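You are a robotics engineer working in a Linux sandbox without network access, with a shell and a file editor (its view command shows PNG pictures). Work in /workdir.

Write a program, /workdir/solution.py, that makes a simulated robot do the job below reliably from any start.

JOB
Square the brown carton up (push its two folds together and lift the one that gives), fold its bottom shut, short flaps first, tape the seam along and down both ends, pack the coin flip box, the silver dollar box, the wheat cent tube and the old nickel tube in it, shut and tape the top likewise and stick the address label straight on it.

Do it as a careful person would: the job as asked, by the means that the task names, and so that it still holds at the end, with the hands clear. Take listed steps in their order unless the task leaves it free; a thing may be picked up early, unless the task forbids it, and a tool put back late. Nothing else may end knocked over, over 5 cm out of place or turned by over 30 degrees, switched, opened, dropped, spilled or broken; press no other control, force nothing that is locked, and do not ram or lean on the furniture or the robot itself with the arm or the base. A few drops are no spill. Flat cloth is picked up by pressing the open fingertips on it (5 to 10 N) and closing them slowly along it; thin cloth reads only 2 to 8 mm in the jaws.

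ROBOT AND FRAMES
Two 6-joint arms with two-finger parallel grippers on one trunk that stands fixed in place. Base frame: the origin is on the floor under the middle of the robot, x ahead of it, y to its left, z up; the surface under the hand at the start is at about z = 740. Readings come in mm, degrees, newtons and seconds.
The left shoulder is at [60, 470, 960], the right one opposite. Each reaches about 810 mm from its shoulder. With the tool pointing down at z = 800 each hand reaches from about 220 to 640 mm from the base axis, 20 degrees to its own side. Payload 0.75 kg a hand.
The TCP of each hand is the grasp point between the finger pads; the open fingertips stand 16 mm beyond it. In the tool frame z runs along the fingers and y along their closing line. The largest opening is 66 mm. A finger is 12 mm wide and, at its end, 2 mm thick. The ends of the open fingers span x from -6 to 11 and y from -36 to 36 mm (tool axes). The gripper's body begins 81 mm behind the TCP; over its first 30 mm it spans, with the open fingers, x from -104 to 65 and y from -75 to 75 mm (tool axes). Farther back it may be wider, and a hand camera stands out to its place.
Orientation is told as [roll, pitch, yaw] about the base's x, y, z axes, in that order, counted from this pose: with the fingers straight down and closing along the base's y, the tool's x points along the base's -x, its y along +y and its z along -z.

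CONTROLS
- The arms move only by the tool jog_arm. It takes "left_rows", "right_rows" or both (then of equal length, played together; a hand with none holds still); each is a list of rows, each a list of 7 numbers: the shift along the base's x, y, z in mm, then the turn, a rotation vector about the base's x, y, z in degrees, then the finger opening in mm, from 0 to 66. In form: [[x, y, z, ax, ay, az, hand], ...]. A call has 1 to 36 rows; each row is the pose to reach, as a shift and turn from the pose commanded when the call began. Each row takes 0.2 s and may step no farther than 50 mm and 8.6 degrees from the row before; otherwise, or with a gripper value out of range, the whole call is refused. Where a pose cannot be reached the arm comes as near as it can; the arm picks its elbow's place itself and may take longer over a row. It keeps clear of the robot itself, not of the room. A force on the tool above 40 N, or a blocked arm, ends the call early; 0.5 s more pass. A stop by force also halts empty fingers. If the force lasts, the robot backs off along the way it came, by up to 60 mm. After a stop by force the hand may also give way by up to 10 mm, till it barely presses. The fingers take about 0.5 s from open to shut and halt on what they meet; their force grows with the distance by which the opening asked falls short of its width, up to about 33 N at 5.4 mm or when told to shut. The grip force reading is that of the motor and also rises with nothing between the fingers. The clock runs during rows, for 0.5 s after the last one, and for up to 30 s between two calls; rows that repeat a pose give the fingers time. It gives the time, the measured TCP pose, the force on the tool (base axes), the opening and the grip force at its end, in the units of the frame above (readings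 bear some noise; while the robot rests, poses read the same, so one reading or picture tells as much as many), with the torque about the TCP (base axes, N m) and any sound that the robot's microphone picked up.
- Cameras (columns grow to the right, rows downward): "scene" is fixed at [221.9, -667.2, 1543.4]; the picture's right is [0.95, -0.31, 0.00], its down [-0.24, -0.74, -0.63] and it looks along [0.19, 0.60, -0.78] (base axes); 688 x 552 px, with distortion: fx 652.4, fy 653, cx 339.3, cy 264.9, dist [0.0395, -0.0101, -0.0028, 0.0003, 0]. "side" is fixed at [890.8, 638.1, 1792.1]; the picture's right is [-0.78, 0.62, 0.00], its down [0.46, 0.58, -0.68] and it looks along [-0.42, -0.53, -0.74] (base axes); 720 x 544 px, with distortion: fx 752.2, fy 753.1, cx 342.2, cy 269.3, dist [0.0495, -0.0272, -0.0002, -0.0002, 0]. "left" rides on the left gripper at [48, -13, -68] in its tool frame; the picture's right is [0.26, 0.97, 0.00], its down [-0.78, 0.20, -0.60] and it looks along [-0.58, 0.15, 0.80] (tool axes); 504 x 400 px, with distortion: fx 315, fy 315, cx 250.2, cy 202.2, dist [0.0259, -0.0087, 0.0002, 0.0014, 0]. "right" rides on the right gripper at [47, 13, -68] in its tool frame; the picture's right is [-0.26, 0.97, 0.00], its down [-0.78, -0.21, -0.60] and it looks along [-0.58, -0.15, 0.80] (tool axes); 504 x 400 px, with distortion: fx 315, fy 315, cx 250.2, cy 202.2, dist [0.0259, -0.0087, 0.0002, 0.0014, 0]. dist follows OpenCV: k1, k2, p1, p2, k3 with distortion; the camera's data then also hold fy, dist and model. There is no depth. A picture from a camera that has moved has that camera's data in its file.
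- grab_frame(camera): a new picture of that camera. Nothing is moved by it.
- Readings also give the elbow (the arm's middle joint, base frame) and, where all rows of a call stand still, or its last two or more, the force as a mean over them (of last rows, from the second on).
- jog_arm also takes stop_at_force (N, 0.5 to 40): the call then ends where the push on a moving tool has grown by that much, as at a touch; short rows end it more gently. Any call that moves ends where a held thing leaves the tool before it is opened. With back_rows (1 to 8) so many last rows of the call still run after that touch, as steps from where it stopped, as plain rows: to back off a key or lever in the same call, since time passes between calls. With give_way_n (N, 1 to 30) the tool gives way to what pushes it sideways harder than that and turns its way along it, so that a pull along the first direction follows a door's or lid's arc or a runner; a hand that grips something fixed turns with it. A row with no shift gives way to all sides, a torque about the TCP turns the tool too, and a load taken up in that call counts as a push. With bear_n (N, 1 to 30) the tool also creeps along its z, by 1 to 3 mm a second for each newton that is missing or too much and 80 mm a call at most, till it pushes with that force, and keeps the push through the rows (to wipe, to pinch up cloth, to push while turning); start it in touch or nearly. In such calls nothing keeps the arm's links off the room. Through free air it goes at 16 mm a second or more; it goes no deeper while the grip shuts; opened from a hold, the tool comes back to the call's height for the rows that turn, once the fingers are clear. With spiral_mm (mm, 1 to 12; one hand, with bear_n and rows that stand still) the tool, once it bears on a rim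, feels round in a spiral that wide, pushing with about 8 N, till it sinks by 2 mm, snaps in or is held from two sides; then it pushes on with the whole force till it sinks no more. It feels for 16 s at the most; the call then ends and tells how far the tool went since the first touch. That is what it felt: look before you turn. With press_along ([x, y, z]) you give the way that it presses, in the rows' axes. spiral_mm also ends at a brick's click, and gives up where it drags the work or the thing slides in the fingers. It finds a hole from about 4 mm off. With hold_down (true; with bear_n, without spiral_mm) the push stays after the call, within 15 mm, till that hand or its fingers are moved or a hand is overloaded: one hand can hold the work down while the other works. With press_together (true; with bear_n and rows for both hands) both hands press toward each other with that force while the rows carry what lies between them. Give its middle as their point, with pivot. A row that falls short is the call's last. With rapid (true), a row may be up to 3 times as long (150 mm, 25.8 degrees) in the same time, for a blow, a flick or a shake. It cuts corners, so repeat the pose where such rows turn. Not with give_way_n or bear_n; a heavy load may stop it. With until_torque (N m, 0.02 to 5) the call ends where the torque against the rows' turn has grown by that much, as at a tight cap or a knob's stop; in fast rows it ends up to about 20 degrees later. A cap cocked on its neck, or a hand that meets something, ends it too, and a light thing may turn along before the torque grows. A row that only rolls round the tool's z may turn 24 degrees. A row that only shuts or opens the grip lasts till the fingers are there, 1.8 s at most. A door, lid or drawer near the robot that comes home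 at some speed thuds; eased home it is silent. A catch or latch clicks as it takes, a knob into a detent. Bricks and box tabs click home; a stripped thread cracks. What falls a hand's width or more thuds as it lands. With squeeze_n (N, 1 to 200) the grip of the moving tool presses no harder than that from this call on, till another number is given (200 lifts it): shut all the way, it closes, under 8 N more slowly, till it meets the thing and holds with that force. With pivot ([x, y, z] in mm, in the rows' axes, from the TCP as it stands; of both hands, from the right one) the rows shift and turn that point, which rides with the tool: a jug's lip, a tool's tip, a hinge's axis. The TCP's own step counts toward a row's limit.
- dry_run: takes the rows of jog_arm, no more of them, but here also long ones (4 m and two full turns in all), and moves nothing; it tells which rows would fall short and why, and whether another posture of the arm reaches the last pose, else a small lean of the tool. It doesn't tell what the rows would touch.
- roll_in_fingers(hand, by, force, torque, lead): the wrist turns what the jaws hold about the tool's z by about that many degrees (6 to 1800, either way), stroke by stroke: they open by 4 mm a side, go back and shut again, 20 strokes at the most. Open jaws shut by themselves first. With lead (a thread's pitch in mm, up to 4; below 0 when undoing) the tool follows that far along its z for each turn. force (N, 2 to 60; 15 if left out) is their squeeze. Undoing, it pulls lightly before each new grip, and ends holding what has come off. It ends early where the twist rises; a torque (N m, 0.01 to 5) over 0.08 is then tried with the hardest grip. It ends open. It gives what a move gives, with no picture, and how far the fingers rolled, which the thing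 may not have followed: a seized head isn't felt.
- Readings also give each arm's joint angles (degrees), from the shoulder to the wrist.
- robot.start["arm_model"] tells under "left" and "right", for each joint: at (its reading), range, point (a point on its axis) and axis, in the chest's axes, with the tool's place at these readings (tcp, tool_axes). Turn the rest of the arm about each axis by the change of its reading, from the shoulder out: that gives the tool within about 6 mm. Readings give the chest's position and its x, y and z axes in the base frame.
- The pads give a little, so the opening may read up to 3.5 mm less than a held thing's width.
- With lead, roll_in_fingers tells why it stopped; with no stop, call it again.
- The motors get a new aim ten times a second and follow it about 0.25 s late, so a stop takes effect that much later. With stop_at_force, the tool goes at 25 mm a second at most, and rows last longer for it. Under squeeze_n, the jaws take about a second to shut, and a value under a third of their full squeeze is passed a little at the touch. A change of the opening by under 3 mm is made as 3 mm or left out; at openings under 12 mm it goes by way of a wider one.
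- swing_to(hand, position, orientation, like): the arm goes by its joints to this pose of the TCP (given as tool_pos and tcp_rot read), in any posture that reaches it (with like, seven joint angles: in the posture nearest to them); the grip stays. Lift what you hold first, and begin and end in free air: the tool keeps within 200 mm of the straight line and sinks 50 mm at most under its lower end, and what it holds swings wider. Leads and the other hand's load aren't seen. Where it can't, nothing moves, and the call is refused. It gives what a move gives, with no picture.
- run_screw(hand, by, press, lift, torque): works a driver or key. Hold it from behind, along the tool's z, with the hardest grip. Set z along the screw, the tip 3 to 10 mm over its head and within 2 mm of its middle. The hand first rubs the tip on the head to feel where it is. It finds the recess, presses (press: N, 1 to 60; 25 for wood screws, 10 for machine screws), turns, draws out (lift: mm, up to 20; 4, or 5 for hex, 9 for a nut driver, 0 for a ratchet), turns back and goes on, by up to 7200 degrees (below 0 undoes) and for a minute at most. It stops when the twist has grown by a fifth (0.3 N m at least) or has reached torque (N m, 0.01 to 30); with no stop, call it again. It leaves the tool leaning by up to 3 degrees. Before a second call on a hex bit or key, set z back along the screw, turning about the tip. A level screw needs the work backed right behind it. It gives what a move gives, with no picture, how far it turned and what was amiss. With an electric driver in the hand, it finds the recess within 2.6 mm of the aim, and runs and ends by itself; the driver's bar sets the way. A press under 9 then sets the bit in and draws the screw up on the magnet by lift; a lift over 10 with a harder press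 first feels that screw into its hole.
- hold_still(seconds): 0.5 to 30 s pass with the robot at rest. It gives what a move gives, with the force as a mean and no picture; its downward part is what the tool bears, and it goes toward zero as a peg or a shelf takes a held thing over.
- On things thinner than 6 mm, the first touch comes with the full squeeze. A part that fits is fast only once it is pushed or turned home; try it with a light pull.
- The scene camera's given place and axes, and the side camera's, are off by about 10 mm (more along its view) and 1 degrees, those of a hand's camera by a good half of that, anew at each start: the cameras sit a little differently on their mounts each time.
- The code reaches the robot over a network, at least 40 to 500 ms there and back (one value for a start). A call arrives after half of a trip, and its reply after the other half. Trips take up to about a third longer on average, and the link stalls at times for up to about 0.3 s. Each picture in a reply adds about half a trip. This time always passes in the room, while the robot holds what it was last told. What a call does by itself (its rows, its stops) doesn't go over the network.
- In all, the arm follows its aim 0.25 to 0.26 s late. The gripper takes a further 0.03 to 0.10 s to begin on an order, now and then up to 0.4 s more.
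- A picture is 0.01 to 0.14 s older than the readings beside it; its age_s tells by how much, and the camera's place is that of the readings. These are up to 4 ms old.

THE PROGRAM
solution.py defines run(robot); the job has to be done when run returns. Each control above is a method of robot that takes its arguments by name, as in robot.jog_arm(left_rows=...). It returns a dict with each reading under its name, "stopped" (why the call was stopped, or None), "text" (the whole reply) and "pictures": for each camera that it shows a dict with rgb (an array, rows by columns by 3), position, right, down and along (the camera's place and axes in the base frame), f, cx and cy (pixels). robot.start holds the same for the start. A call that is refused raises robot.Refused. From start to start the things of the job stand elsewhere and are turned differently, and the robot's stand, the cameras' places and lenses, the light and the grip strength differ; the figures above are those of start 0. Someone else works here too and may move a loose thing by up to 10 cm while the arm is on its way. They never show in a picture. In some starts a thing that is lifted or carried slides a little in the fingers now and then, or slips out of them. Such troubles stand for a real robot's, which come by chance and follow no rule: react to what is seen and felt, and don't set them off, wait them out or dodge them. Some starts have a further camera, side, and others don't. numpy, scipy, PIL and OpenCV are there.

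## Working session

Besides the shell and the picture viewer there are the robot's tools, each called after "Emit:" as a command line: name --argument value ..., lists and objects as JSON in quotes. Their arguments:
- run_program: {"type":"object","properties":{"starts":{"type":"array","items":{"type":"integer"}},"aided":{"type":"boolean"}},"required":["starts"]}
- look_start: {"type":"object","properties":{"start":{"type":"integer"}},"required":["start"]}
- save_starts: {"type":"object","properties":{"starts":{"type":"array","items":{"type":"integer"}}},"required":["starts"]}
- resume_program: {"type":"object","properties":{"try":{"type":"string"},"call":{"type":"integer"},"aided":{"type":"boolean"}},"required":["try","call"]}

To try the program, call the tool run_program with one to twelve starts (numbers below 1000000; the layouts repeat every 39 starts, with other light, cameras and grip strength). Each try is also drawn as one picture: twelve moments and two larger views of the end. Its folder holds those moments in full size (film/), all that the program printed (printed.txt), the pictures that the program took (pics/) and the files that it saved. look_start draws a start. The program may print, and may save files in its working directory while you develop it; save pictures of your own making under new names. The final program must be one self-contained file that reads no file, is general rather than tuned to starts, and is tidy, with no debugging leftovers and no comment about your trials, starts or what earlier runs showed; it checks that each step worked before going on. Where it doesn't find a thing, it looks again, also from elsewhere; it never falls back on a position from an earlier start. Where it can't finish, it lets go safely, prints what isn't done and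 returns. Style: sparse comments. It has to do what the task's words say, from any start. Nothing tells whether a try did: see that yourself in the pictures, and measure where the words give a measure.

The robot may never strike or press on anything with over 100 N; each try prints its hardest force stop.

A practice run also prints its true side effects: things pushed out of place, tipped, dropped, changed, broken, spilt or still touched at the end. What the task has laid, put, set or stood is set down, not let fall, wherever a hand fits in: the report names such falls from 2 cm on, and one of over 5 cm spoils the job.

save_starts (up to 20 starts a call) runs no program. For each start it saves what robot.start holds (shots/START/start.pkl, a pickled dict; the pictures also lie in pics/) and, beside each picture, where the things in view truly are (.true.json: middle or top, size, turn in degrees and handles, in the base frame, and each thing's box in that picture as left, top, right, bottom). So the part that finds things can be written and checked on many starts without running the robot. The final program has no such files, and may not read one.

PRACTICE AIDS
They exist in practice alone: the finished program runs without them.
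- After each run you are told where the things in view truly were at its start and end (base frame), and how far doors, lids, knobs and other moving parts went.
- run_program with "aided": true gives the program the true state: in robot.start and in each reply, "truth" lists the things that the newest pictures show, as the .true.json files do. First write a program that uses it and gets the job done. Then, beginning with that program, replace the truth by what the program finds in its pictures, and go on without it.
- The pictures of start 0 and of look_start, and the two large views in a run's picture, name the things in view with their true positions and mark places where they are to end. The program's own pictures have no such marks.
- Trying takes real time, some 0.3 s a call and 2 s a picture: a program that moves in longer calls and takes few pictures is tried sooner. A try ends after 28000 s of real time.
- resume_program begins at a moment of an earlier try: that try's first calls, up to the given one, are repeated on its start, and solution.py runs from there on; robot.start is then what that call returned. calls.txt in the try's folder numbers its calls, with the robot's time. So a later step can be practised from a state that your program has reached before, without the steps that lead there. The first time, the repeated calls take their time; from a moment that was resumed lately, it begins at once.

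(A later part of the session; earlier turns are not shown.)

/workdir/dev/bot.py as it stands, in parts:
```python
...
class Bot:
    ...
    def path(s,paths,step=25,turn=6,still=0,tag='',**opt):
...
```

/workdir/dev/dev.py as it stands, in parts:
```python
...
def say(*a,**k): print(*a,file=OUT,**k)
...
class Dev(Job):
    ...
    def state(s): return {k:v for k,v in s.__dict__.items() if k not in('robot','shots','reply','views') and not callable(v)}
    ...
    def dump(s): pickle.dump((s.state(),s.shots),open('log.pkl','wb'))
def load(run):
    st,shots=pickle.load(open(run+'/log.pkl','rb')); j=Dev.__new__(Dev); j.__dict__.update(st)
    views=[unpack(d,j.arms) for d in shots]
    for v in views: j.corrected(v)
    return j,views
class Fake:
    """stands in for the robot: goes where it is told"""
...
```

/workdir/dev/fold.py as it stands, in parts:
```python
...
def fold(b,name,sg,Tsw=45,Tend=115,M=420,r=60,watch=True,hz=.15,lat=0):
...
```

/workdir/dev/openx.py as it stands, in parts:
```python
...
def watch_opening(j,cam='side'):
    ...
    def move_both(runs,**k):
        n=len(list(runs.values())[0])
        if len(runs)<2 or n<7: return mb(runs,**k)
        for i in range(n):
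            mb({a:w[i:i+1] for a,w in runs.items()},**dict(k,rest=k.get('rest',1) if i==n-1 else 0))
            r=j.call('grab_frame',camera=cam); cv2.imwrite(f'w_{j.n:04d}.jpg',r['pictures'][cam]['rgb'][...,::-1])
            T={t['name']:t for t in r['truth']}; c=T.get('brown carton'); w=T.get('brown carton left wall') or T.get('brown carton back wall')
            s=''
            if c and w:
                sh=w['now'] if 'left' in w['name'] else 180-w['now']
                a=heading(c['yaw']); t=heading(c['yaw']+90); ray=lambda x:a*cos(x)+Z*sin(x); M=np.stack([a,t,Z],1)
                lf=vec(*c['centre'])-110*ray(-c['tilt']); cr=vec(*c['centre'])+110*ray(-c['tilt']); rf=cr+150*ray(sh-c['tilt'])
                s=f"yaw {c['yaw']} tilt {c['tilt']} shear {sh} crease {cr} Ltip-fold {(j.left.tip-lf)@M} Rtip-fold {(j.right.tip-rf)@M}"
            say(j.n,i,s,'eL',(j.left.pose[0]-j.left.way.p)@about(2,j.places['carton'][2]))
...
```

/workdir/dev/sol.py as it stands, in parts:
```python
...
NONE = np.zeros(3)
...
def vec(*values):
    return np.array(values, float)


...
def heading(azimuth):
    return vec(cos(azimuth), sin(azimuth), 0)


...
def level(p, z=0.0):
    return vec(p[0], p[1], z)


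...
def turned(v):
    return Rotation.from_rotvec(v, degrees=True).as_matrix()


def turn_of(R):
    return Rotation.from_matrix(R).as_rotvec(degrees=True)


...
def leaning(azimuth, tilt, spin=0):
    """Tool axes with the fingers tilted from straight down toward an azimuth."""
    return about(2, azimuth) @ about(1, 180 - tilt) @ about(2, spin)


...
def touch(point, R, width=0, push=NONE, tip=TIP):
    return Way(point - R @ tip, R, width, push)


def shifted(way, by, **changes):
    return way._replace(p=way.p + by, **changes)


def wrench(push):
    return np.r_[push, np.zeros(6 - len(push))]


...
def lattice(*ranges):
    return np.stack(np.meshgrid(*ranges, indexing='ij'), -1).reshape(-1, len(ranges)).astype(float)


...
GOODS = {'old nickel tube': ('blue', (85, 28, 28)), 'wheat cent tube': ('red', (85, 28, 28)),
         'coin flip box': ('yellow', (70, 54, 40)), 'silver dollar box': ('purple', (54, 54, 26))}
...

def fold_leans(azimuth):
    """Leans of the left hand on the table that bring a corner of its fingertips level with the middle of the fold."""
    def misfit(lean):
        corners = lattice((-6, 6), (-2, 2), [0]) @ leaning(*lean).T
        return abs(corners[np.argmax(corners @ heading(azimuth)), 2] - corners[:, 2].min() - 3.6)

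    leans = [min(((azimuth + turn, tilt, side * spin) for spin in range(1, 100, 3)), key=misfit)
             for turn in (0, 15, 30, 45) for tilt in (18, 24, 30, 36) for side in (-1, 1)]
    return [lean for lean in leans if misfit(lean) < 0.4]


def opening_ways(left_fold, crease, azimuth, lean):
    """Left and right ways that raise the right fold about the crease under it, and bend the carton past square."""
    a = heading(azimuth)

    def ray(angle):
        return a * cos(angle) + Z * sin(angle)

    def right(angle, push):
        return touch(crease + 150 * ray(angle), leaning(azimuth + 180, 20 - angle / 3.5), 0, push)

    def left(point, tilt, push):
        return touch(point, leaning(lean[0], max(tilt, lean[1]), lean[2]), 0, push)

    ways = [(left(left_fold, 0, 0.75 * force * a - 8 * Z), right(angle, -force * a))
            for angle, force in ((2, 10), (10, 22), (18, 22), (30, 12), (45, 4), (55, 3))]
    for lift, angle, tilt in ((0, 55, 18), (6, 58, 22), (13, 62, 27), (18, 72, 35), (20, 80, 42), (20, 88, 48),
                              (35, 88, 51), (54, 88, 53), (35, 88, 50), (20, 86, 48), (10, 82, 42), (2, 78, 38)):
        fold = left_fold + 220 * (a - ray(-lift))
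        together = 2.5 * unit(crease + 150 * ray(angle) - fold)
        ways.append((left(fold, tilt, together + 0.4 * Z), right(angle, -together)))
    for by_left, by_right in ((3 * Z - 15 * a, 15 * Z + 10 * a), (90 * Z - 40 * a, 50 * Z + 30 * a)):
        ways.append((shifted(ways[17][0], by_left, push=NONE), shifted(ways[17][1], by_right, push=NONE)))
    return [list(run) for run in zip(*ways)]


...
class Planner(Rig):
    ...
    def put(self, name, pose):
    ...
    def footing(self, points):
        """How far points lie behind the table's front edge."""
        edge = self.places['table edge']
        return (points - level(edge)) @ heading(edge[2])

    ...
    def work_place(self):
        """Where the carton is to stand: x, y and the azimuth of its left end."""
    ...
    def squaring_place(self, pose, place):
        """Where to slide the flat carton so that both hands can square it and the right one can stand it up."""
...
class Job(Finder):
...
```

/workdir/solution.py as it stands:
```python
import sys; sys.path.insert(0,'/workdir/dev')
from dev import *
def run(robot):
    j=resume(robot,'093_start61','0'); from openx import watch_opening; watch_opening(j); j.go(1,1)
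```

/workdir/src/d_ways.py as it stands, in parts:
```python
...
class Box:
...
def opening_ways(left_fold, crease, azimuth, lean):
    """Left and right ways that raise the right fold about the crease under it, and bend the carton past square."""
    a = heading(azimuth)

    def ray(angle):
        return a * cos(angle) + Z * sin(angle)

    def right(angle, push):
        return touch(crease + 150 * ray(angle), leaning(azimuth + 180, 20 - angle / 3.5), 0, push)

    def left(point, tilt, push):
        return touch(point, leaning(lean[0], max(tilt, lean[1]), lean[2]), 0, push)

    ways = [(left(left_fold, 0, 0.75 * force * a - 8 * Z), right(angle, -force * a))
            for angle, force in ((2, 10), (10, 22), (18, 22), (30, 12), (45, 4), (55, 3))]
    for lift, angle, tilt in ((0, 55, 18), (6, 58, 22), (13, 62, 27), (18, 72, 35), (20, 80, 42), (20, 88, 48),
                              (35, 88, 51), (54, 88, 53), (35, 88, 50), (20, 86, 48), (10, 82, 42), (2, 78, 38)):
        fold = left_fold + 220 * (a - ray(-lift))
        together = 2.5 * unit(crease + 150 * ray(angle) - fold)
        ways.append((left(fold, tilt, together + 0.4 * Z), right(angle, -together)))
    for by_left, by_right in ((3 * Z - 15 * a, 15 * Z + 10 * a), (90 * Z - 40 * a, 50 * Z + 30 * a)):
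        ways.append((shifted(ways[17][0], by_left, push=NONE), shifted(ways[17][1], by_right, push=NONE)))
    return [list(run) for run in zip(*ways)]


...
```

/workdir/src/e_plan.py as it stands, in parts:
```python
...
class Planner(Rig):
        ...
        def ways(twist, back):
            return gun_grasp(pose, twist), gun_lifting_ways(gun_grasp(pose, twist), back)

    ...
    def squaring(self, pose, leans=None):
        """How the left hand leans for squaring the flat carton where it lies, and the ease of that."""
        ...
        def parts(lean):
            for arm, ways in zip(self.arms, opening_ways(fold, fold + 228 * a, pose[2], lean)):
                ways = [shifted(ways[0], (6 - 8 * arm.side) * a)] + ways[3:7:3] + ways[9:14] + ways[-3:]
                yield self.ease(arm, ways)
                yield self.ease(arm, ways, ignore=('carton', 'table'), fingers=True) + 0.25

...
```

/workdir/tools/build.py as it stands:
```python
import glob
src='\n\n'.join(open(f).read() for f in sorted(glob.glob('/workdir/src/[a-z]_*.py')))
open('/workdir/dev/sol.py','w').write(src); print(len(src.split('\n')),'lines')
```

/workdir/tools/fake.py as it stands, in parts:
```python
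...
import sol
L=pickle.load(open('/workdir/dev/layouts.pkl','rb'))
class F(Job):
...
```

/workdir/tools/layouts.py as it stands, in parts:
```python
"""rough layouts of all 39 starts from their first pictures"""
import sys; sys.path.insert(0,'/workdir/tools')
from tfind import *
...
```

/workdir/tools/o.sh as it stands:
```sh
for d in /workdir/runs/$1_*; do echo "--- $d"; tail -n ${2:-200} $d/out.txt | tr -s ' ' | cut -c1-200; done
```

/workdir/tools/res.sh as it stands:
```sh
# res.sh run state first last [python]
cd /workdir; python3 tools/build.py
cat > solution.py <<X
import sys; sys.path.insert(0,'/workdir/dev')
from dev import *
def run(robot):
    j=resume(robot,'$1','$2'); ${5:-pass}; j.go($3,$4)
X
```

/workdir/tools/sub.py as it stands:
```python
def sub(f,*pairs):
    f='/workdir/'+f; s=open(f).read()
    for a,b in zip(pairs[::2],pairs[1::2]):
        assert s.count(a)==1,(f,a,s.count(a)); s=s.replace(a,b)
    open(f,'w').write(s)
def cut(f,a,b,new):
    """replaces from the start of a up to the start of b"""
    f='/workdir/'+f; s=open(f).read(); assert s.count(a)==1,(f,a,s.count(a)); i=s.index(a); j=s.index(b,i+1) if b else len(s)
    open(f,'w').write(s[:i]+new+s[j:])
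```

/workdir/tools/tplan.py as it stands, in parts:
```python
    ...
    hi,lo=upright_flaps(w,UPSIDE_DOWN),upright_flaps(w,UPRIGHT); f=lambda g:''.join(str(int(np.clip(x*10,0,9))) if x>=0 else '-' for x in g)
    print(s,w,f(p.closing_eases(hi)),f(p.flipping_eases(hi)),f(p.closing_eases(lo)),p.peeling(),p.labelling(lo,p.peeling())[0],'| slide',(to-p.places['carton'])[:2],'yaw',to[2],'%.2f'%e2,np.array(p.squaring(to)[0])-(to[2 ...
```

View /workdir/v/a.jpg

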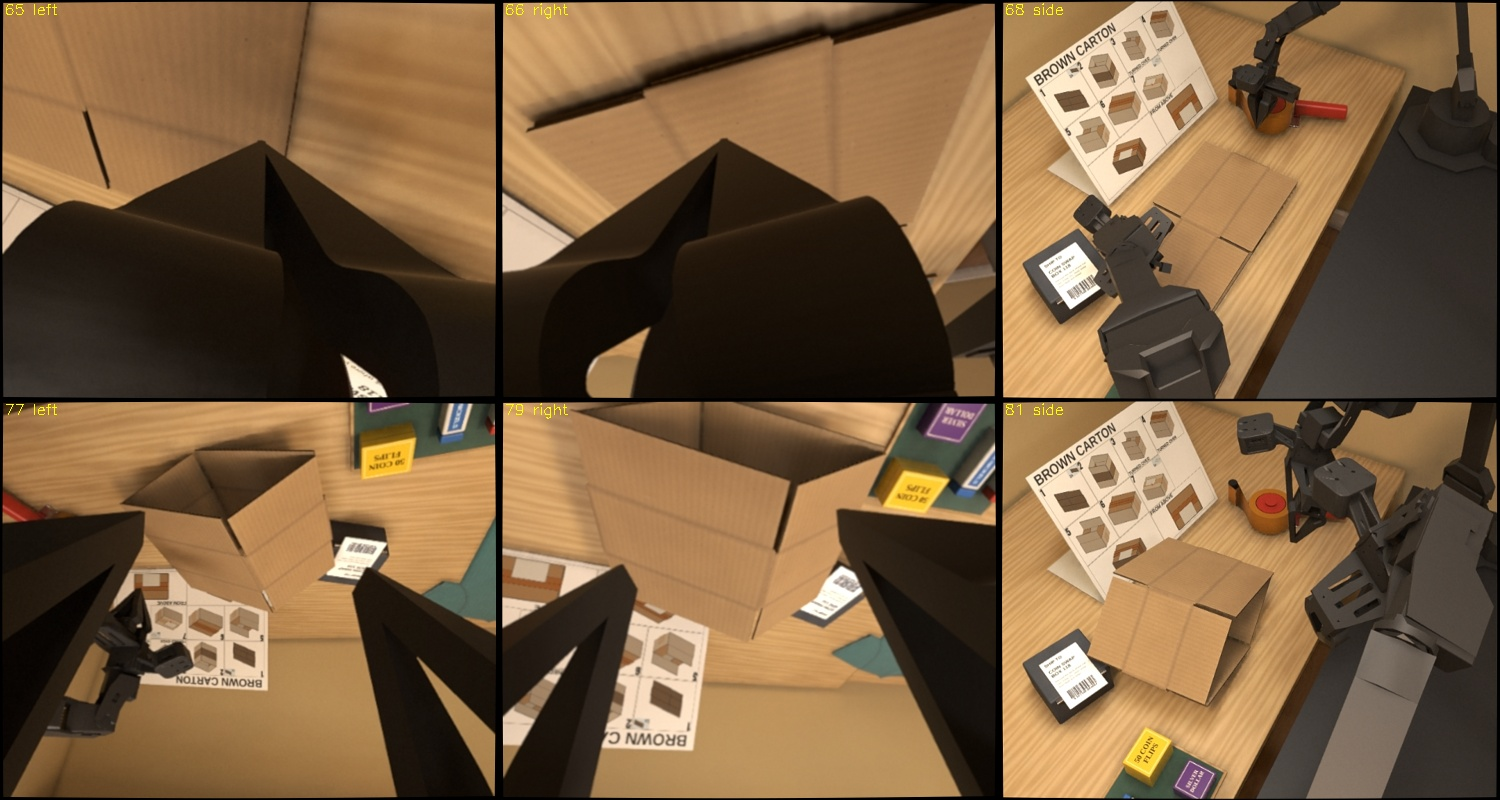

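```bash
cd /workdir && python3 - <<'E'
import sys; sys.path.insert(0,'/workdir/tools')
from sub import *
sub('dev/openx.py',"        if len(runs)<2 or n<7: return mb(runs,**k)\n","""        if len(runs)==2 and n==8: mb(runs,**k); j.armed=True; pickle.dump({k:v for k,v in j.state().items()},open('st_p.pkl','wb')); say('SAVED p',j.n); return
        if len(runs)<2 or not getattr(j,'armed',0): return mb(runs,**k)
        def mid(a,b): return Way((a.p+b.p)/2,turned(.5*turn_of(b.R@a.R.T))@a.R,b.width,(wrench(a.push)+wrench(b.push))/2)
        runs={a:[x for u,v in zip([a.way]+w,w) for x in(mid(u,v),v)] for a,w in runs.items()}; n*=2
""")
E
sh tools/res.sh 093_start61 0 1 1 "from openx import watch_opening; watch_opening(j)"
```

```text
2327 lines
```

Emit:
resume_program --try "093_start61" --call 48 --aided true

```text
start 61: the program ran to its end; ended at 220 s after 50 calls; force stops 0; side effects: swap carton left is still touched; picture: runs/095_start61/film.png
truly, at the start (base frame, mm): brown carton middle [432.0, -71.0, 742.0], turned -91.0 degrees; coin flip box middle [382.0, 231.0, 768.0], turned -88.0 degrees; brown carton inside top [390.0, -70.0, 818.0], turned -91.0 degrees; silver dollar box middle [290.0, 229.0, 761.0], turned -88.0 degrees; wheat cent tube middle [334.0, 374.0, 762.0], turned -88.0 degrees; old nickel tube middle [336.0, 314.0, 762.0], turned -88.0 degrees; address label middle [572.0, 190.0, 815.0], turned -110.0 degrees; goods board middle [336.0, 292.0, 744.0], turned -88.0 degrees; brown carton left bottom flap middle [350.0, -34.0, 748.0], turned to 0.0 degrees (shut 90.0, open 0.0); brown carton front bottom flap middle [346.0, -69.0, 742.0], turned to 0.1 degrees (shut 90.0, open 0.0); label feeder middle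 [597.0, 181.0, 777.0], turned -110.0 degrees; brown carton left wall middle [433.0, -36.0, 748.0], turned to 2.0 degrees (shut 90.0, open 0.0); brown carton back bottom flap middle [343.0, -219.0, 751.0], turned to 0.0 degrees (shut 90.0, open 0.0); brown carton back wall middle [429.0, -221.0, 751.0], turned to 178.0 degrees (shut 90.0, open 0.0); brown carton left top flap middle [515.0, -38.0, 748.0], turned to 0.0 degrees (shut 90.0, open 0.0); brown carton front top flap middle [518.0, -73.0, 742.0], turned to 0.1 degrees (shut 90.0, open 0.0)
truly, at the end (base frame, mm): brown carton middle [453.0, 53.0, 788.0], turned -89.0 degrees; coin flip box middle [382.0, 231.0, 768.0], turned -88.0 degrees; silver dollar box middle [290.0, 229.0, 761.0], turned -88.0 degrees; wheat cent tube middle [334.0, 374.0, 762.0], turned -88.0 degrees; old nickel tube middle [336.0, 314.0, 762.0], turned -88.0 degrees; address label middle [572.0, 190.0, 815.0], turned -110.0 degrees; brown carton left wall middle [453.0, 96.0, 887.0], turned to 65.9 degrees (shut 90.0, open 0.0); brown carton left bottom flap middle [370.0, 95.0, 887.0], turned to 0.0 degrees (shut 90.0, open 0.0); brown carton left top flap middle [535.0, 96.0, 887.0], turned to 1.5 degrees (shut 90.0, open 0.0); brown carton back wall middle [455.0, -62.0, 890.0], turned to 114.1 degrees (shut 90.0, open 0.0); brown carton back bottom flap middle [369.0, -64.0, 890.0], turned to 0.0 degrees (shut 90.0, open 0.0); brown carton front bottom flap middle [367.0, 52.0, 789.0], turned to 0.1 degrees (shut 90.0, open 0.0); brown carton front top flap middle [540.0, 54.0, 789.0], turned to 0.1 degrees (shut 90.0, open 0.0); brown carton back top flap middle [541.0, -61.0, 890.0], turned to 0.0 degrees (shut 90.0,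 open 0.0); label feeder middle [597.0, 181.0, 777.0], turned -110.0 degrees; brown carton right wall middle [455.0, -106.0, 791.0], turned to 65.9 degrees (shut 90.0, open 0.0)
truly, parts that move: brown carton left bottom flap turns from 90 (shut) to 0 (open) degrees: 0 at the start, 0 to 0 on the way, 0 at the end; brown carton front bottom flap turns from 90 (shut) to 0 (open) degrees: 0.1 at the start, 0.1 to 0.1 on the way, 0.1 at the end; brown carton left wall turns from 90 (shut) to 0 (open) degrees: 2 at the start, 2 to 135 on the way, 65.9 at the end; brown carton back bottom flap turns from 90 (shut) to 0 (open) degrees: 0 at the start, 0 to 0 on the way, 0 at the end; brown carton back wall turns from 90 (shut) to 0 (open) degrees: 178 at the start, 45 to 178 on the way, 114.1 at the end; brown carton left top flap turns from 90 (shut) to 0 (open) degrees: 0 at the start, 0 to 2.6 on the way, 1.5 at the end; brown carton front top flap turns from 90 (shut) to 0 (open) degrees: 0.1 at the start, 0.1 to 0.1 on the way, 0.1 at the end; brown carton back top flap turns from 90 (shut) to 0 (open) degrees: 0 at the start, 0 to 0 on the way, 0 at the end
```

```bash
cd /workdir && sh tools/o.sh 095 | cut -c1-170 | head -18; python3 - <<'E'
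import cv2,glob,numpy as np
f=sorted(glob.glob('/workdir/runs/095_start61/w_*.jpg'))
ims=[cv2.imread(x) for x in f[:12]]
ims=[cv2.putText(cv2.resize(i[100:480,0:480],(400,316)),x[-8:-4],(4,14),0,.5,(0,255,255),1) for i,x in zip(ims,f)]
cv2.imwrite('/workdir/v/a.jpg',np.vstack([np.hstack(ims[i:i+4]) for i in range(0,12,4)]))
E
```

```text
--- /workdir/runs/095_start61
#53 carton [ 431. -145.5 -90.6] m20 err [0.4 0.5 0.4] 
#60 carton [450.4 -85.6 -91.2] m20 err [-1. 0.4 0.8] 
#68 carton [451. -84.1 -91.2] m16 err [-0.4 1.9 0.8] 
 buckle [ 15. 24. -64.] 4 real 4.6 opened [ -1.6 -86. 124.4] [ 1.9 1.6 -0.8]
SAVED p 74
76 0 yaw -89.0 tilt 40 shear 135.0 crease [ 451.5 -121.3 748.3] Ltip-fold [0.6 4.9 0.8] Rtip-fold [1.2 1.9 0.3] eL [ 0.6 -2. -3.7]
78 1 yaw -89.0 tilt 35 shear 126.5 crease [ 449.6 -112.1 741.9] Ltip-fold [0.9 5.5 3. ] Rtip-fold [-2.8 -0.5 5.3] eL [ 5.3 -3.8 2.6]
80 2 yaw -90.0 tilt 28 shear 117.4 crease [ 449. -112.1 741.4] Ltip-fold [-0.1 4.7 2.1] Rtip-fold [-4.6 -0.4 5.8] eL [ 3.7 -2.5 3.7]
82 3 yaw -90.0 tilt 21 shear 108.8 crease [ 449. -111.7 740.6] Ltip-fold [-0.5 4.6 1.8] Rtip-fold [-5.8 -0.5 6.3] eL [ 5. -2.8 3.6]
84 4 yaw -90.0 tilt 15 shear 101.4 crease [ 449. -112.3 741.5] Ltip-fold [-0.6 5.4 2.9] Rtip-fold [-5. -1. 5.1] eL [ 3.3 -2.1 2.3]
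86 5 yaw -90.0 tilt 11 shear 94.1 crease [ 449. -112. 741.] Ltip-fold [-1.2 5.1 1.2] Rtip-fold [-7.5 -1.3 5.7] eL [ 3.9 -2.5 3.6]
88 6 yaw -91.0 tilt 6 shear 87.9 crease [ 447.1 -112.4 742.5] Ltip-fold [-1.5 3.9 1.9] Rtip-fold [-6.7 0.6 3.7] eL [ 2.8 -1.8 2.2]
90 7 yaw -91.0 tilt 2 shear 81.6 crease [ 448.1 -111.9 742.2] Ltip-fold [-1.2 3.7 3.3] Rtip-fold [-6.6 -0.4 3.5] eL [ 3.2 -1. 3.1]
92 8 yaw -91.0 tilt 2 shear 76.8 crease [ 447.1 -104.9 742.2] Ltip-fold [-0.2 3.4 2.1] Rtip-fold [-6.8 -0.1 10. ] eL [ 4.8 -2.4 0.5]
94 9 yaw -90.0 tilt 2 shear 76.8 crease [452. -95.9 742.2] Ltip-fold [-1.8 3.8 2.8] Rtip-fold [10.7 -4.5 16.4] eL [ 1.6 -1.2 -0.3]
96 10 yaw -94.0 tilt 13 shear 76.0 crease [434.5 -75.9 742.3] Ltip-fold [-0.1 4.7 3.2] Rtip-fold [10.1 19. 45.4] eL [ 2.3 -3. -1.3]
98 11 yaw -89.0 tilt 25 shear 65.9 crease [454.7 -46.7 741.5] Ltip-fold [1.4 5.2 4.5] Rtip-fold [ 5.9 -9.6 97.7] eL [ 1.1 -1.1 -0.9]
```

View /workdir/v/a.jpg

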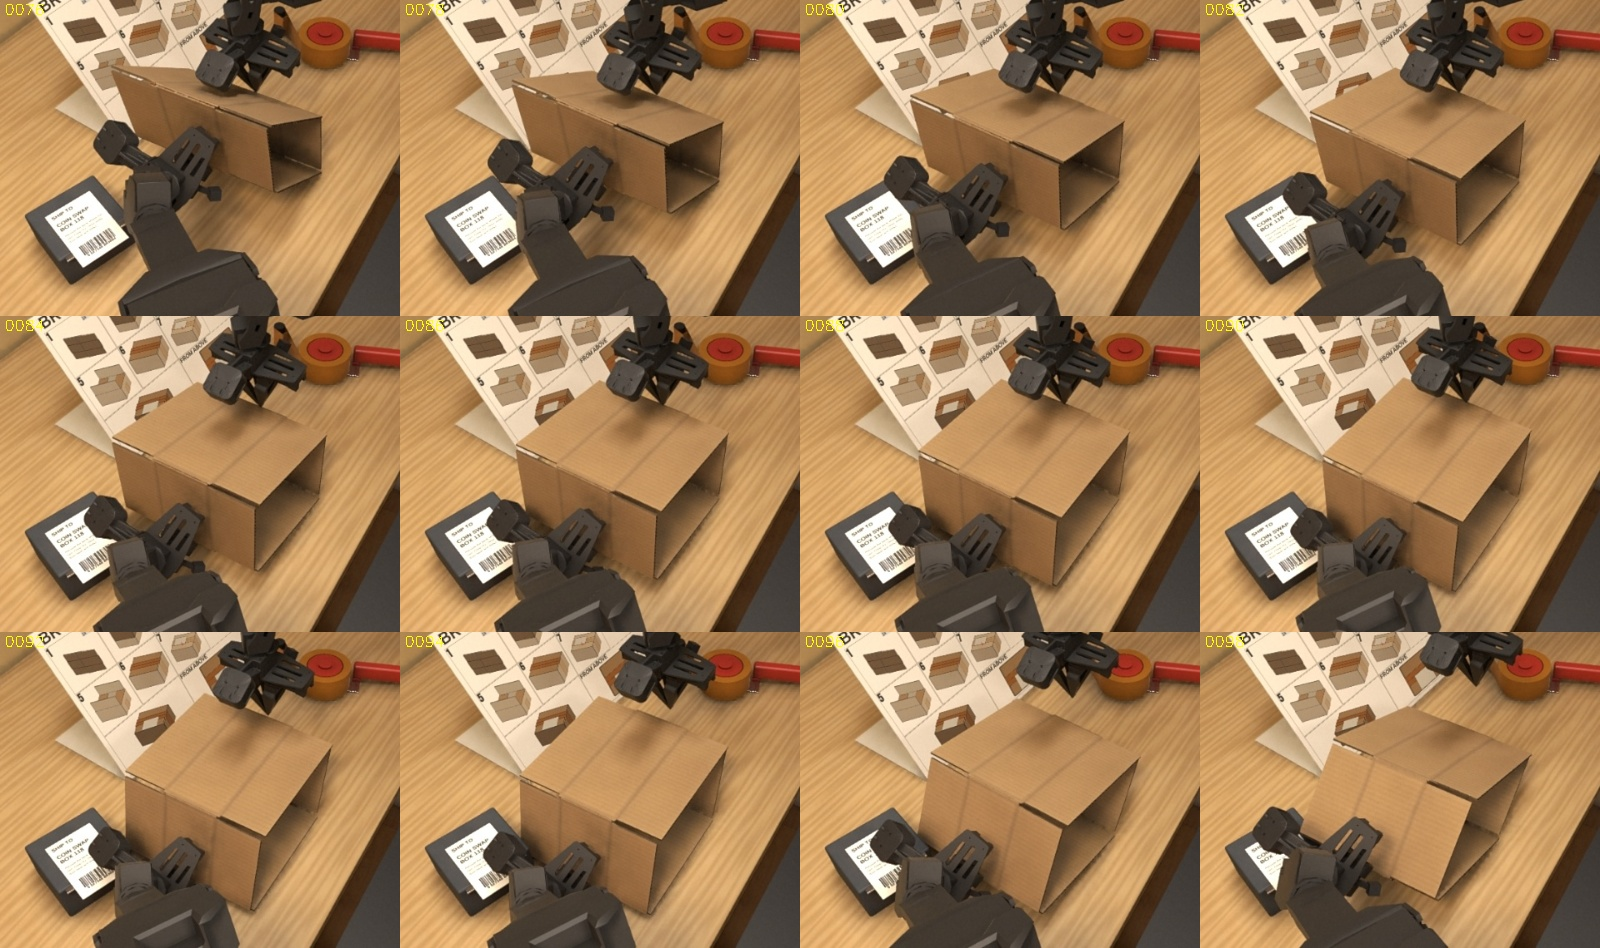

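```bash
cd /workdir && python3 - <<'E'
import sys; sys.path.insert(0,'/workdir/tools')
from sub import *
cut('src/d_ways.py',"    for by_left, by_right in ((3 * Z - 15 * a","    return [list(run) for run in zip(*ways)]","""    stuck, last = (way._replace(push=NONE) for way in ways[-1])
    top = touch(crease + 150 * ray(80) - 80 * a + 3 * Z, last.R)
    held, free = top._replace(push=-10 * Z - 1.5 * a), shifted(stuck, -30 * stuck.R[:, 2] - 8 * a)
    ways += [(stuck, shifted(last, 22 * Z)), (stuck, shifted(top, 20 * Z)), (stuck, top), (stuck, held), (stuck, held),
             (free, held), (free, top), (shifted(free, 65 * Z - 15 * a), shifted(top, 55 * Z))]
""")
sub('src/d_ways.py','''    """Left and right ways that raise the right fold about the crease under it, and bend the carton past square."""''',
'''    """Left and right ways that raise the right fold about the crease under it, and bend the carton past square.

    The left fold may cling to the fingertip, so the right hand holds the carton down while the left one leaves."""''')
sub('src/e_plan.py',"ways[9:14] + ways[-3:]","ways[9:14] + ways[17::4]")
sub('dev/openx.py',"        runs={a:[x for u,v in zip([a.way]+w,w) for x in(mid(u,v),v)] for a,w in runs.items()}; n*=2\n","")
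E
cat >> dev/openx.py <<'E'
def tail(j):
    watch_opening(j); j.armed=True
    az=j.places['carton'][2]; lean=j.squaring(j.places['carton'])[0]; a=heading(az)
    crease=j.right.way.p+j.right.way.R@TIP-150*(a*cos(88)+Z*sin(88)); lf=j.left.way.p+j.left.way.R@TIP-220*(a-(a*cos(-54)+Z*sin(-54)))
    runs=opening_ways(lf,crease,az,lean)
    Job.move_both(j,{arm:run[14:18] for arm,run in zip(j.arms,runs)},step=12)
    j.move_both({arm:run[17:] for arm,run in zip(j.arms,runs)},step=12)
E
sh tools/res.sh 095_start61 p 9 9 "from openx import tail; tail(j)"
```

```text
2332 lines
```

Emit:
resume_program --try "095_start61" --call 26 --aided true

```text
start 61: the program crashed; ended at 83 s after 17 calls; force stops 0; side effects: none; picture: runs/096_start61/film.png
truly, at the start (base frame, mm): brown carton middle [432.0, -71.0, 742.0], turned -91.0 degrees; coin flip box middle [382.0, 231.0, 768.0], turned -88.0 degrees; brown carton inside top [390.0, -70.0, 818.0], turned -91.0 degrees; silver dollar box middle [290.0, 229.0, 761.0], turned -88.0 degrees; wheat cent tube middle [334.0, 374.0, 762.0], turned -88.0 degrees; old nickel tube middle [336.0, 314.0, 762.0], turned -88.0 degrees; address label middle [572.0, 190.0, 815.0], turned -110.0 degrees; goods board middle [336.0, 292.0, 744.0], turned -88.0 degrees; brown carton left bottom flap middle [350.0, -34.0, 748.0], turned to 0.0 degrees (shut 90.0, open 0.0); brown carton front bottom flap middle [346.0, -69.0, 742.0], turned to 0.1 degrees (shut 90.0, open 0.0); label feeder middle [597.0, 181.0, 777.0], turned -110.0 degrees; brown carton left wall middle [433.0, -36.0, 748.0], turned to 2.0 degrees (shut 90.0, open 0.0); brown carton back bottom flap middle [343.0, -219.0, 751.0], turned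 to 0.0 degrees (shut 90.0, open 0.0); brown carton back wall middle [429.0, -221.0, 751.0], turned to 178.0 degrees (shut 90.0, open 0.0); brown carton left top flap middle [515.0, -38.0, 748.0], turned to 0.0 degrees (shut 90.0, open 0.0); brown carton front top flap middle [518.0, -73.0, 742.0], turned to 0.1 degrees (shut 90.0, open 0.0)
truly, at the end (base frame, mm): brown carton middle [432.0, -71.0, 742.0], turned -91.0 degrees; coin flip box middle [382.0, 231.0, 768.0], turned -88.0 degrees; brown carton inside top [390.0, -70.0, 818.0], turned -91.0 degrees; silver dollar box middle [290.0, 229.0, 761.0], turned -88.0 degrees; wheat cent tube middle [334.0, 374.0, 762.0], turned -88.0 degrees; old nickel tube middle [336.0, 314.0, 762.0], turned -88.0 degrees; address label middle [572.0, 190.0, 815.0], turned -110.0 degrees; label feeder middle [597.0, 181.0, 777.0], turned -110.0 degrees; goods board middle [336.0, 292.0, 744.0], turned -88.0 degrees; brown carton left wall middle [433.0, -36.0, 748.0], turned to 2.0 degrees (shut 90.0, open 0.0); brown carton left top flap middle [515.0, -38.0, 748.0], turned to 0.0 degrees (shut 90.0, open 0.0); brown carton left bottom flap middle [350.0, -34.0, 748.0], turned to 0.0 degrees (shut 90.0, open 0.0); red tape gun middle [440.0, -443.0, 769.0], turned 20.0 degrees; brown carton front top flap middle [518.0, -73.0, 742.0], turned to 0.1 degrees (shut 90.0, open 0.0); brown carton front bottom flap middle [346.0, -69.0, 742.0], turned to 0.1 degrees (shut 90.0, open 0.0); brown carton right bottom flap middle [346.0, -255.0, 744.0], turned to -0.0 degrees (shut 90.0, open 0.0)
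truly, parts that move: brown carton left bottom flap turns from 90 (shut) to 0 (open) degrees: 0 at the start, 0 to 0 on the way, 0 at the end; brown carton front bottom flap turns from 90 (shut) to 0 (open) degrees: 0.1 at the start, 0.1 to 0.1 on the way, 0.1 at the end; brown carton left wall turns from 90 (shut) to 0 (open) degrees: 2 at the start, 2 to 2 on the way, 2 at the end; brown carton back bottom flap turns from 90 (shut) to 0 (open) degrees: 0 at the start, 0 to 0 on the way, 0 at the end; brown carton back wall turns from 90 (shut) to 0 (open) degrees: 178 at the start, 178 to 178 on the way, 178 at the end; brown carton left top flap turns from 90 (shut) to 0 (open) degrees: 0 at the start, 0 to 0 on the way, 0 at the end; brown carton front top flap turns from 90 (shut) to 0 (open) degrees: 0.1 at the start, 0.1 to 0.1 on the way, 0.1 at the end; brown carton back top flap turns from 90 (shut) to 0 (open) degrees: 0 at the start, 0 to 0 on the way, 0 at the end
Traceback (most recent call last):
  File "solution.py", line 4, in run
    j=resume(robot,'095_start61','p'); from openx import tail; tail(j); j.go(9,9)
                                                               ~~~~^^^
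  File "/workdir/dev/openx.py", line 29, in tail
    j.move_both({arm:run[17:] for arm,run in zip(j.arms,runs)},step=12)
    ~~~~~~~~~~~^^^^^^^^^^^^^^^^^^^^^^^^^^^^^^^^^^^^^^^^^^^^^^^^^^^^^^^^
  File "/workdir/dev/openx.py", line 10, in move_both
    mb({a:w[i:i+1] for a,w in runs.items()},**dict(k,rest=k.get('rest',1) if i==n-1 else 0))
    ~~^^^^^^^^^^^^^^^^^^^^^^^^^^^^^^^^^^^^^^^^^^^^^^^^^^^^^^^^^^^^^^^^^^^^^^^^^^^^^^^^^^^^^^
  File "/workdir/dev/sol.py", line 380, in move_both
    raise Failed(f'the {arm.name} arm cannot follow that line')
sol.Failed: the right arm cannot follow that line
```

Emit:
resume_program --try "095_start61" --call 74 --aided true

```text
start 61: the program crashed; ended at 217 s after 17 calls; force stops 0; side effects: swap carton left is still touched; picture: runs/097_start61/film.png
truly, at the start (base frame, mm): brown carton middle [432.0, -71.0, 742.0], turned -91.0 degrees; coin flip box middle [382.0, 231.0, 768.0], turned -88.0 degrees; brown carton inside top [390.0, -70.0, 818.0], turned -91.0 degrees; silver dollar box middle [290.0, 229.0, 761.0], turned -88.0 degrees; wheat cent tube middle [334.0, 374.0, 762.0], turned -88.0 degrees; old nickel tube middle [336.0, 314.0, 762.0], turned -88.0 degrees; address label middle [572.0, 190.0, 815.0], turned -110.0 degrees; goods board middle [336.0, 292.0, 744.0], turned -88.0 degrees; brown carton left bottom flap middle [350.0, -34.0, 748.0], turned to 0.0 degrees (shut 90.0, open 0.0); brown carton front bottom flap middle [346.0, -69.0, 742.0], turned to 0.1 degrees (shut 90.0, open 0.0); label feeder middle [597.0, 181.0, 777.0], turned -110.0 degrees; brown carton left wall middle [433.0, -36.0, 748.0], turned to 2.0 degrees (shut 90.0, open 0.0); brown carton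 back bottom flap middle [343.0, -219.0, 751.0], turned to 0.0 degrees (shut 90.0, open 0.0); brown carton back wall middle [429.0, -221.0, 751.0], turned to 178.0 degrees (shut 90.0, open 0.0); brown carton left top flap middle [515.0, -38.0, 748.0], turned to 0.0 degrees (shut 90.0, open 0.0); brown carton front top flap middle [518.0, -73.0, 742.0], turned to 0.1 degrees (shut 90.0, open 0.0)
truly, at the end (base frame, mm): brown carton middle [441.0, 26.0, 758.0], turned -93.0 degrees; coin flip box middle [382.0, 231.0, 768.0], turned -88.0 degrees; silver dollar box middle [290.0, 229.0, 761.0], turned -88.0 degrees; wheat cent tube middle [334.0, 374.0, 762.0], turned -88.0 degrees; old nickel tube middle [336.0, 314.0, 762.0], turned -88.0 degrees; address label middle [572.0, 190.0, 815.0], turned -110.0 degrees; brown carton back wall middle [445.0, -36.0, 898.0], turned to 108.0 degrees (shut 90.0, open 0.0); brown carton left wall middle [449.0, 106.0, 841.0], turned to 72.0 degrees (shut 90.0, open 0.0); brown carton back top flap middle [531.0, -40.0, 894.0], turned to 0.0 degrees (shut 90.0, open 0.0); brown carton back bottom flap middle [359.0, -32.0, 902.0], turned to 0.0 degrees (shut 90.0, open 0.0); brown carton left bottom flap middle [366.0, 110.0, 845.0], turned to 0.0 degrees (shut 90.0, open 0.0); brown carton left top flap middle [531.0, 100.0, 836.0], turned to 3.2 degrees (shut 90.0, open 0.0); brown carton right wall middle [437.0, -116.0, 815.0], turned to 72.0 degrees (shut 90.0, open 0.0); brown carton right top flap middle [520.0, -119.0, 811.0], turned to -0.0 degrees (shut 90.0, open 0.0); brown carton right bottom flap middle [355.0, -112.0, 819.0], turned to 0.0 degrees (shut 90.0, open 0.0); brown carton front bottom flap middle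 [355.0, 30.0, 762.0], turned to 0.1 degrees (shut 90.0, open 0.0)
truly, parts that move: brown carton left bottom flap turns from 90 (shut) to 0 (open) degrees: 0 at the start, 0 to 0 on the way, 0 at the end; brown carton front bottom flap turns from 90 (shut) to 0 (open) degrees: 0.1 at the start, 0.1 to 0.1 on the way, 0.1 at the end; brown carton left wall turns from 90 (shut) to 0 (open) degrees: 2 at the start, 2 to 135 on the way, 72 at the end; brown carton back bottom flap turns from 90 (shut) to 0 (open) degrees: 0 at the start, 0 to 0 on the way, 0 at the end; brown carton back wall turns from 90 (shut) to 0 (open) degrees: 178 at the start, 45 to 178 on the way, 108 at the end; brown carton left top flap turns from 90 (shut) to 0 (open) degrees: 0 at the start, 0 to 3.4 on the way, 3.2 at the end; brown carton front top flap turns from 90 (shut) to 0 (open) degrees: 0.1 at the start, 0.1 to 1.6 on the way, 1.5 at the end; brown carton back top flap turns from 90 (shut) to 0 (open) degrees: 0 at the start, 0 to 0 on the way, 0 at the end
Traceback (most recent call last):
  File "solution.py", line 4, in run
    j=resume(robot,'095_start61','p'); from openx import tail; tail(j); j.go(9,9)
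                                                               ~~~~^^^
  File "/workdir/dev/openx.py", line 29, in tail
    j.move_both({arm:run[17:] for arm,run in zip(j.arms,runs)},step=12)
    ~~~~~~~~~~~^^^^^^^^^^^^^^^^^^^^^^^^^^^^^^^^^^^^^^^^^^^^^^^^^^^^^^^^
  File "/workdir/dev/openx.py", line 10, in move_both
    mb({a:w[i:i+1] for a,w in runs.items()},**dict(k,rest=k.get('rest',1) if i==n-1 else 0))
    ~~^^^^^^^^^^^^^^^^^^^^^^^^^^^^^^^^^^^^^^^^^^^^^^^^^^^^^^^^^^^^^^^^^^^^^^^^^^^^^^^^^^^^^^
  File "/workdir/dev/sol.py", line 380, in move_both
    raise Failed(f'the {arm.name} arm cannot follow that line')
sol.Failed: the right arm cannot follow that line
```

```bash
cd /workdir && sh tools/o.sh 097 | cut -c1-170 | head -12
```

```text
--- /workdir/runs/097_start61
77 0 yaw -91.0 tilt 3 shear 81.6 crease [ 448.1 -112.8 741.2] Ltip-fold [-1.2 3.7 1.3] Rtip-fold [-9.4 -0.6 4.9] eL [ 4.2 -1. 4. ]
79 1 yaw -91.0 tilt 2 shear 77.1 crease [ 448.1 -111.9 741.2] Ltip-fold [-1.7 3.7 2.9] Rtip-fold [-14.9 -0.8 25. ] eL [ 2.7 -1. 1.8]
81 2 yaw -91.0 tilt 2 shear 77.1 crease [ 448.1 -111.9 741.2] Ltip-fold [-1.9 4.4 2.4] Rtip-fold [-98.4 1.5 27.9] eL [ 2.6 -0.3 1.3]
83 3 yaw -91.0 tilt 2 shear 77.1 crease [ 448.1 -111.9 741.2] Ltip-fold [-2. 4.5 2.2] Rtip-fold [-98.4 1.1 8. ] eL [ 2.5 -0.3 1.1]
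85 4 yaw -91.0 tilt 2 shear 76.7 crease [ 448.1 -110.9 741.2] Ltip-fold [-1.5 4.5 1.2] Rtip-fold [-99.6 -1.3 7.9] eL [ 2. -0.3 0.2]
87 5 yaw -91.0 tilt 1 shear 76.7 crease [ 448.1 -111. 743.1] Ltip-fold [-1.5 4.5 3. ] Rtip-fold [-97.3 -1.6 5.4] eL [ 2. -0.3 -0. ]
89 6 yaw -92.0 tilt 6 shear 71.6 crease [439.2 -84.3 743.5] Ltip-fold [-1.7 5.2 1. ] Rtip-fold [-96.6 3.3 14.5] eL [ 2.5 -0.4 -6. ]
91 7 yaw -93.0 tilt 7 shear 72.0 crease [435.3 -83. 744.6] Ltip-fold [-1.6 4.4 0.9] Rtip-fold [-97.5 11.2 21.4] eL [ 1.9 -1.3 -1.2]
```

```bash
cd /workdir && cp /tmp/src_bak5/d_ways.py /tmp/old_d.py && python3 - <<'E'
import sys; sys.path.insert(0,'/workdir/tools')
from sub import *
cut('src/d_ways.py',"    stuck, last = (way","    return [list(run) for run in zip(*ways)]","""    for by_left, by_right in ((3 * Z - 15 * a, 15 * Z + 10 * a), (90 * Z - 40 * a, 50 * Z + 30 * a)):
        ways.append((shifted(ways[17][0], by_left, push=NONE), shifted(ways[17][1], by_right, push=NONE)))
""")
sub('src/d_ways.py','''square.

    The left fold may cling to the fingertip, so the right hand holds the carton down while the left one leaves."""''','square."""')
sub('src/e_plan.py',"ways[9:14] + ways[17::4]","ways[9:14] + ways[-3:]")
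cut('src/d_ways.py',"def fold_leans","def opening_ways",'''def fold_leans(azimuth):
    """Leans of the left hand on the table that bring a corner of its fingertips level with the middle of the fold.

    Their flat ends stand across the fold, since they would jam in it lengthwise."""
    def misfit(lean):
        corners = lattice((-6, 6), (-2, 2), [0]) @ leaning(*lean).T
        return abs(corners[np.argmax(corners @ heading(azimuth)), 2] - corners[:, 2].min() - 3.6)

    leans = [min(((azimuth + turn, tilt, turn + back + askew) for askew in range(-48, 49, 3)), key=misfit)
             for turn in (0, 15, 30, 45, 60) for tilt in (18, 24, 30, 36) for back in (0, -180)]
    return [lean for lean in leans if misfit(lean) < 0.4]


''')
E
python3 tools/build.py; cat > /tmp/sq.py <<'E'
import sys; sys.path.insert(0,'/workdir/dev')
import os; os.chdir('/tmp')
from dev import *
L=pickle.load(open('/workdir/dev/layouts.pkl','rb'))
cache=pickle.load(open('/tmp/places.pkl','rb')) if os.path.exists('/tmp/places.pkl') else {}
for n in map(int,sys.argv[1:]):
    s=Job(Fake(n))
    for k,v in L[n].items():
        if k=='carton': v=np.r_[(level(v)+75*heading(v[2]))[:2],v[2]]
        s.put('table edge' if k=='edge' else k,np.r_[v,GOODS[k][1]] if k in GOODS else v)
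    t=time.time()
    place=cache[n] if n in cache else s.work_place()[0]; t1=time.time()
    p=s.places['carton']; to,e=s.squaring_place(p,place); lean,e2=s.squaring(to)
    print(n,*place,'shift',(to-p)[:2],'e %.2f'%e,'lean',(vec(*lean)-(p[2],0,0)).round(),'%.2f'%e2,'t %.0f %.0f'%(t1-t,time.time()-t1),flush=True)
E
python3 - <<'E'
import sys; sys.path.insert(0,'/workdir/dev')
from sol import *
print([tuple(map(int,l)) for l in fold_leans(0)])
E
python3 - <<'E'
import re,pickle,numpy as np
c={}
for f in('/tmp/f0.txt','/tmp/f1.txt'):
    t=open(f).read()
    for n,m in zip(re.findall(r'^(\d+) Traceback',t,re.M),re.findall(r'^ \d+ \[ *([-\d.]+) +([-\d.]+) +([-\d.]+)\]',t,re.M)): c[int(n)]=np.array(m,float)
print(len(c)); pickle.dump(c,open('/tmp/places.pkl','wb'))
E
export OMP_NUM_THREADS=1; (python3 /tmp/sq.py $(seq 0 2 38) > /tmp/s0.txt & python3 /tmp/sq.py $(seq 1 2 38) > /tmp/s1.txt; wait); cat /tmp/s0.txt /tmp/s1.txt | sort -n
```

```text
2329 lines
[(0, 18, -42), (0, 18, -222), (15, 18, 42), (15, 18, -138), (15, 24, 63), (15, 24, -117), (30, 18, 42), (30, 18, -138), (30, 24, 63), (30, 24, -117), (30, 30, 75), (30, 30, -105), (30, 36, 78), (30, 36, -102), (45, 18, 15), (45, 18, -165), (45, 24, 42), (45, 24, -138), (45, 30, 75), (45, 30, -105), (45, 36, 78), (45, 36, -102), (60, 18, 15), (60, 18, -165), (60, 24, 42), (60, 24, -138), (60, 30, 54), (60, 30, -126), (60, 36, 60), (60, 36, -120)]
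39
0 428.0 -156.0 127.0 shift [0. 0.] e 0.74 lean [30. 24. 63.] 0.74 t 0 0
1 443.0 -186.0 127.0 shift [-105.   30.] e 0.61 lean [  45.   30. -105.] 0.61 t 0 10
2 443.0 -186.0 127.0 shift [-45.  45.] e 0.08 lean [  60.   18. -165.] 0.08 t 0 18
3 428.0 -186.0 127.0 shift [-75.   0.] e 0.52 lean [60. 30. 54.] 0.52 t 0 6
4 428.0 -156.0 127.0 shift [-45. -30.] e 0.57 lean [  60.   18. -165.] 0.57 t 0 13
5 428.0 -156.0 127.0 shift [0. 0.] e 0.64 lean [60. 18. 15.] 0.64 t 0 1
6 428.0 -156.0 127.0 shift [0. 0.] e 0.84 lean [  45.   18. -165.] 0.84 t 0 0
7 428.0 -171.0 122.0 shift [0. 0.] e 0.64 lean [  45.   36. -102.] 0.64 t 0 1
8 428.0 -156.0 127.0 shift [-75. -15.] e 0.17 lean [  15.   18. -138.] 0.17 t 0 14
9 428.0 -171.0 127.0 shift [  0. -15.] e -0.20 lean [  60.   18. -165.] 0.37 t 0 45
10 428.0 -156.0 127.0 shift [-30.  30.] e 0.76 lean [60. 18. 15.] 0.76 t 0 8
11 428.0 -141.0 132.0 shift [0. 0.] e 0.39 lean [  0.  18. -42.] 0.39 t 0 3
12 443.0 -171.0 127.0 shift [-105.  -45.] e 0.91 lean [  30.   30. -105.] 0.91 t 0 10
13 428.0 -156.0 127.0 shift [-30. -45.] e 0.61 lean [  60.   36. -120.] 0.61 t 0 6
14 428.0 -156.0 127.0 shift [0. 0.] e 0.85 lean [15. 18. 42.] 0.85 t 0 0
15 428.0 -156.0 127.0 shift [30. 30.] e 0.84 lean [  15.   18. -138.] 0.84 t 0 6
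16 443.0 -171.0 127.0 shift [-45.  30.] e 0.75 lean [  45.   30. -105.] 0.75 t 0 7
17 368.0 -186.0 117.0 shift [ 30. -15.] e 0.71 lean [60. 30. 54.] 0.99 t 0 5
18 443.0 -171.0 127.0 shift [-75.  45.] e 0.70 lean [  15.   18. -138.] 0.70 t 0 16
19 428.0 -156.0 127.0 shift [0. 0.] e 0.76 lean [30. 36. 78.] 0.76 t 0 1
20 428.0 -141.0 132.0 shift [ 15. -30.] e 0.53 lean [60. 18. 15.] 0.53 t 0 8
21 428.0 -156.0 127.0 shift [-15.  30.] e 1.00 lean [  45.   36. -102.] 1.00 t 0 2
22 443.0 -156.0 127.0 shift [-15.  45.] e 0.62 lean [  0.  18. -42.] 0.62 t 0 14
23 428.0 -156.0 127.0 shift [-60.  30.] e 0.95 lean [  45.   36. -102.] 0.95 t 0 4
24 428.0 -171.0 122.0 shift [-30.  15.] e 0.67 lean [  60.   18. -165.] 0.67 t 0 7
25 428.0 -171.0 117.0 shift [  0. -15.] e 0.53 lean [  0.  18. -42.] 0.53 t 0 3
26 443.0 -171.0 127.0 shift [-15.  60.] e 0.90 lean [60. 36. 60.] 0.90 t 0 5
27 428.0 -156.0 127.0 shift [-15.  15.] e 0.62 lean [30. 18. 42.] 0.62 t 0 4
28 428.0 -156.0 127.0 shift [0. 0.] e 0.61 lean [30. 18. 42.] 1.00 t 0 0
29 428.0 -156.0 127.0 shift [0. 0.] e 0.64 lean [15. 18. 42.] 0.64 t 0 0
30 428.0 -156.0 127.0 shift [0. 0.] e 0.74 lean [  45.   36. -102.] 0.74 t 0 1
31 428.0 -156.0 127.0 shift [0. 0.] e 0.70 lean [60. 18. 15.] 0.70 t 0 0
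32 428.0 -156.0 127.0 shift [0. 0.] e 0.55 lean [  60.   30. -126.] 0.55 t 0 1
33 428.0 -156.0 127.0 shift [-15.   0.] e 0.74 lean [  60.   30. -126.] 0.74 t 0 3
34 428.0 -141.0 127.0 shift [-30.  15.] e 0.42 lean [  15.   24. -117.] 0.42 t 0 8
35 428.0 -156.0 127.0 shift [-15.  90.] e 0.84 lean [  15.   18. -138.] 0.84 t 0 17
36 428.0 -156.0 127.0 shift [-15.  30.] e 0.91 lean [  60.   18. -165.] 0.91 t 0 4
37 428.0 -156.0 127.0 shift [15.  0.] e 0.72 lean [  45.   18. -165.] 0.84 t 0 9
38 428.0 -141.0 127.0 shift [-45.  75.] e 0.44 lean [  45.   24. -138.] 0.44 t 0 17
```

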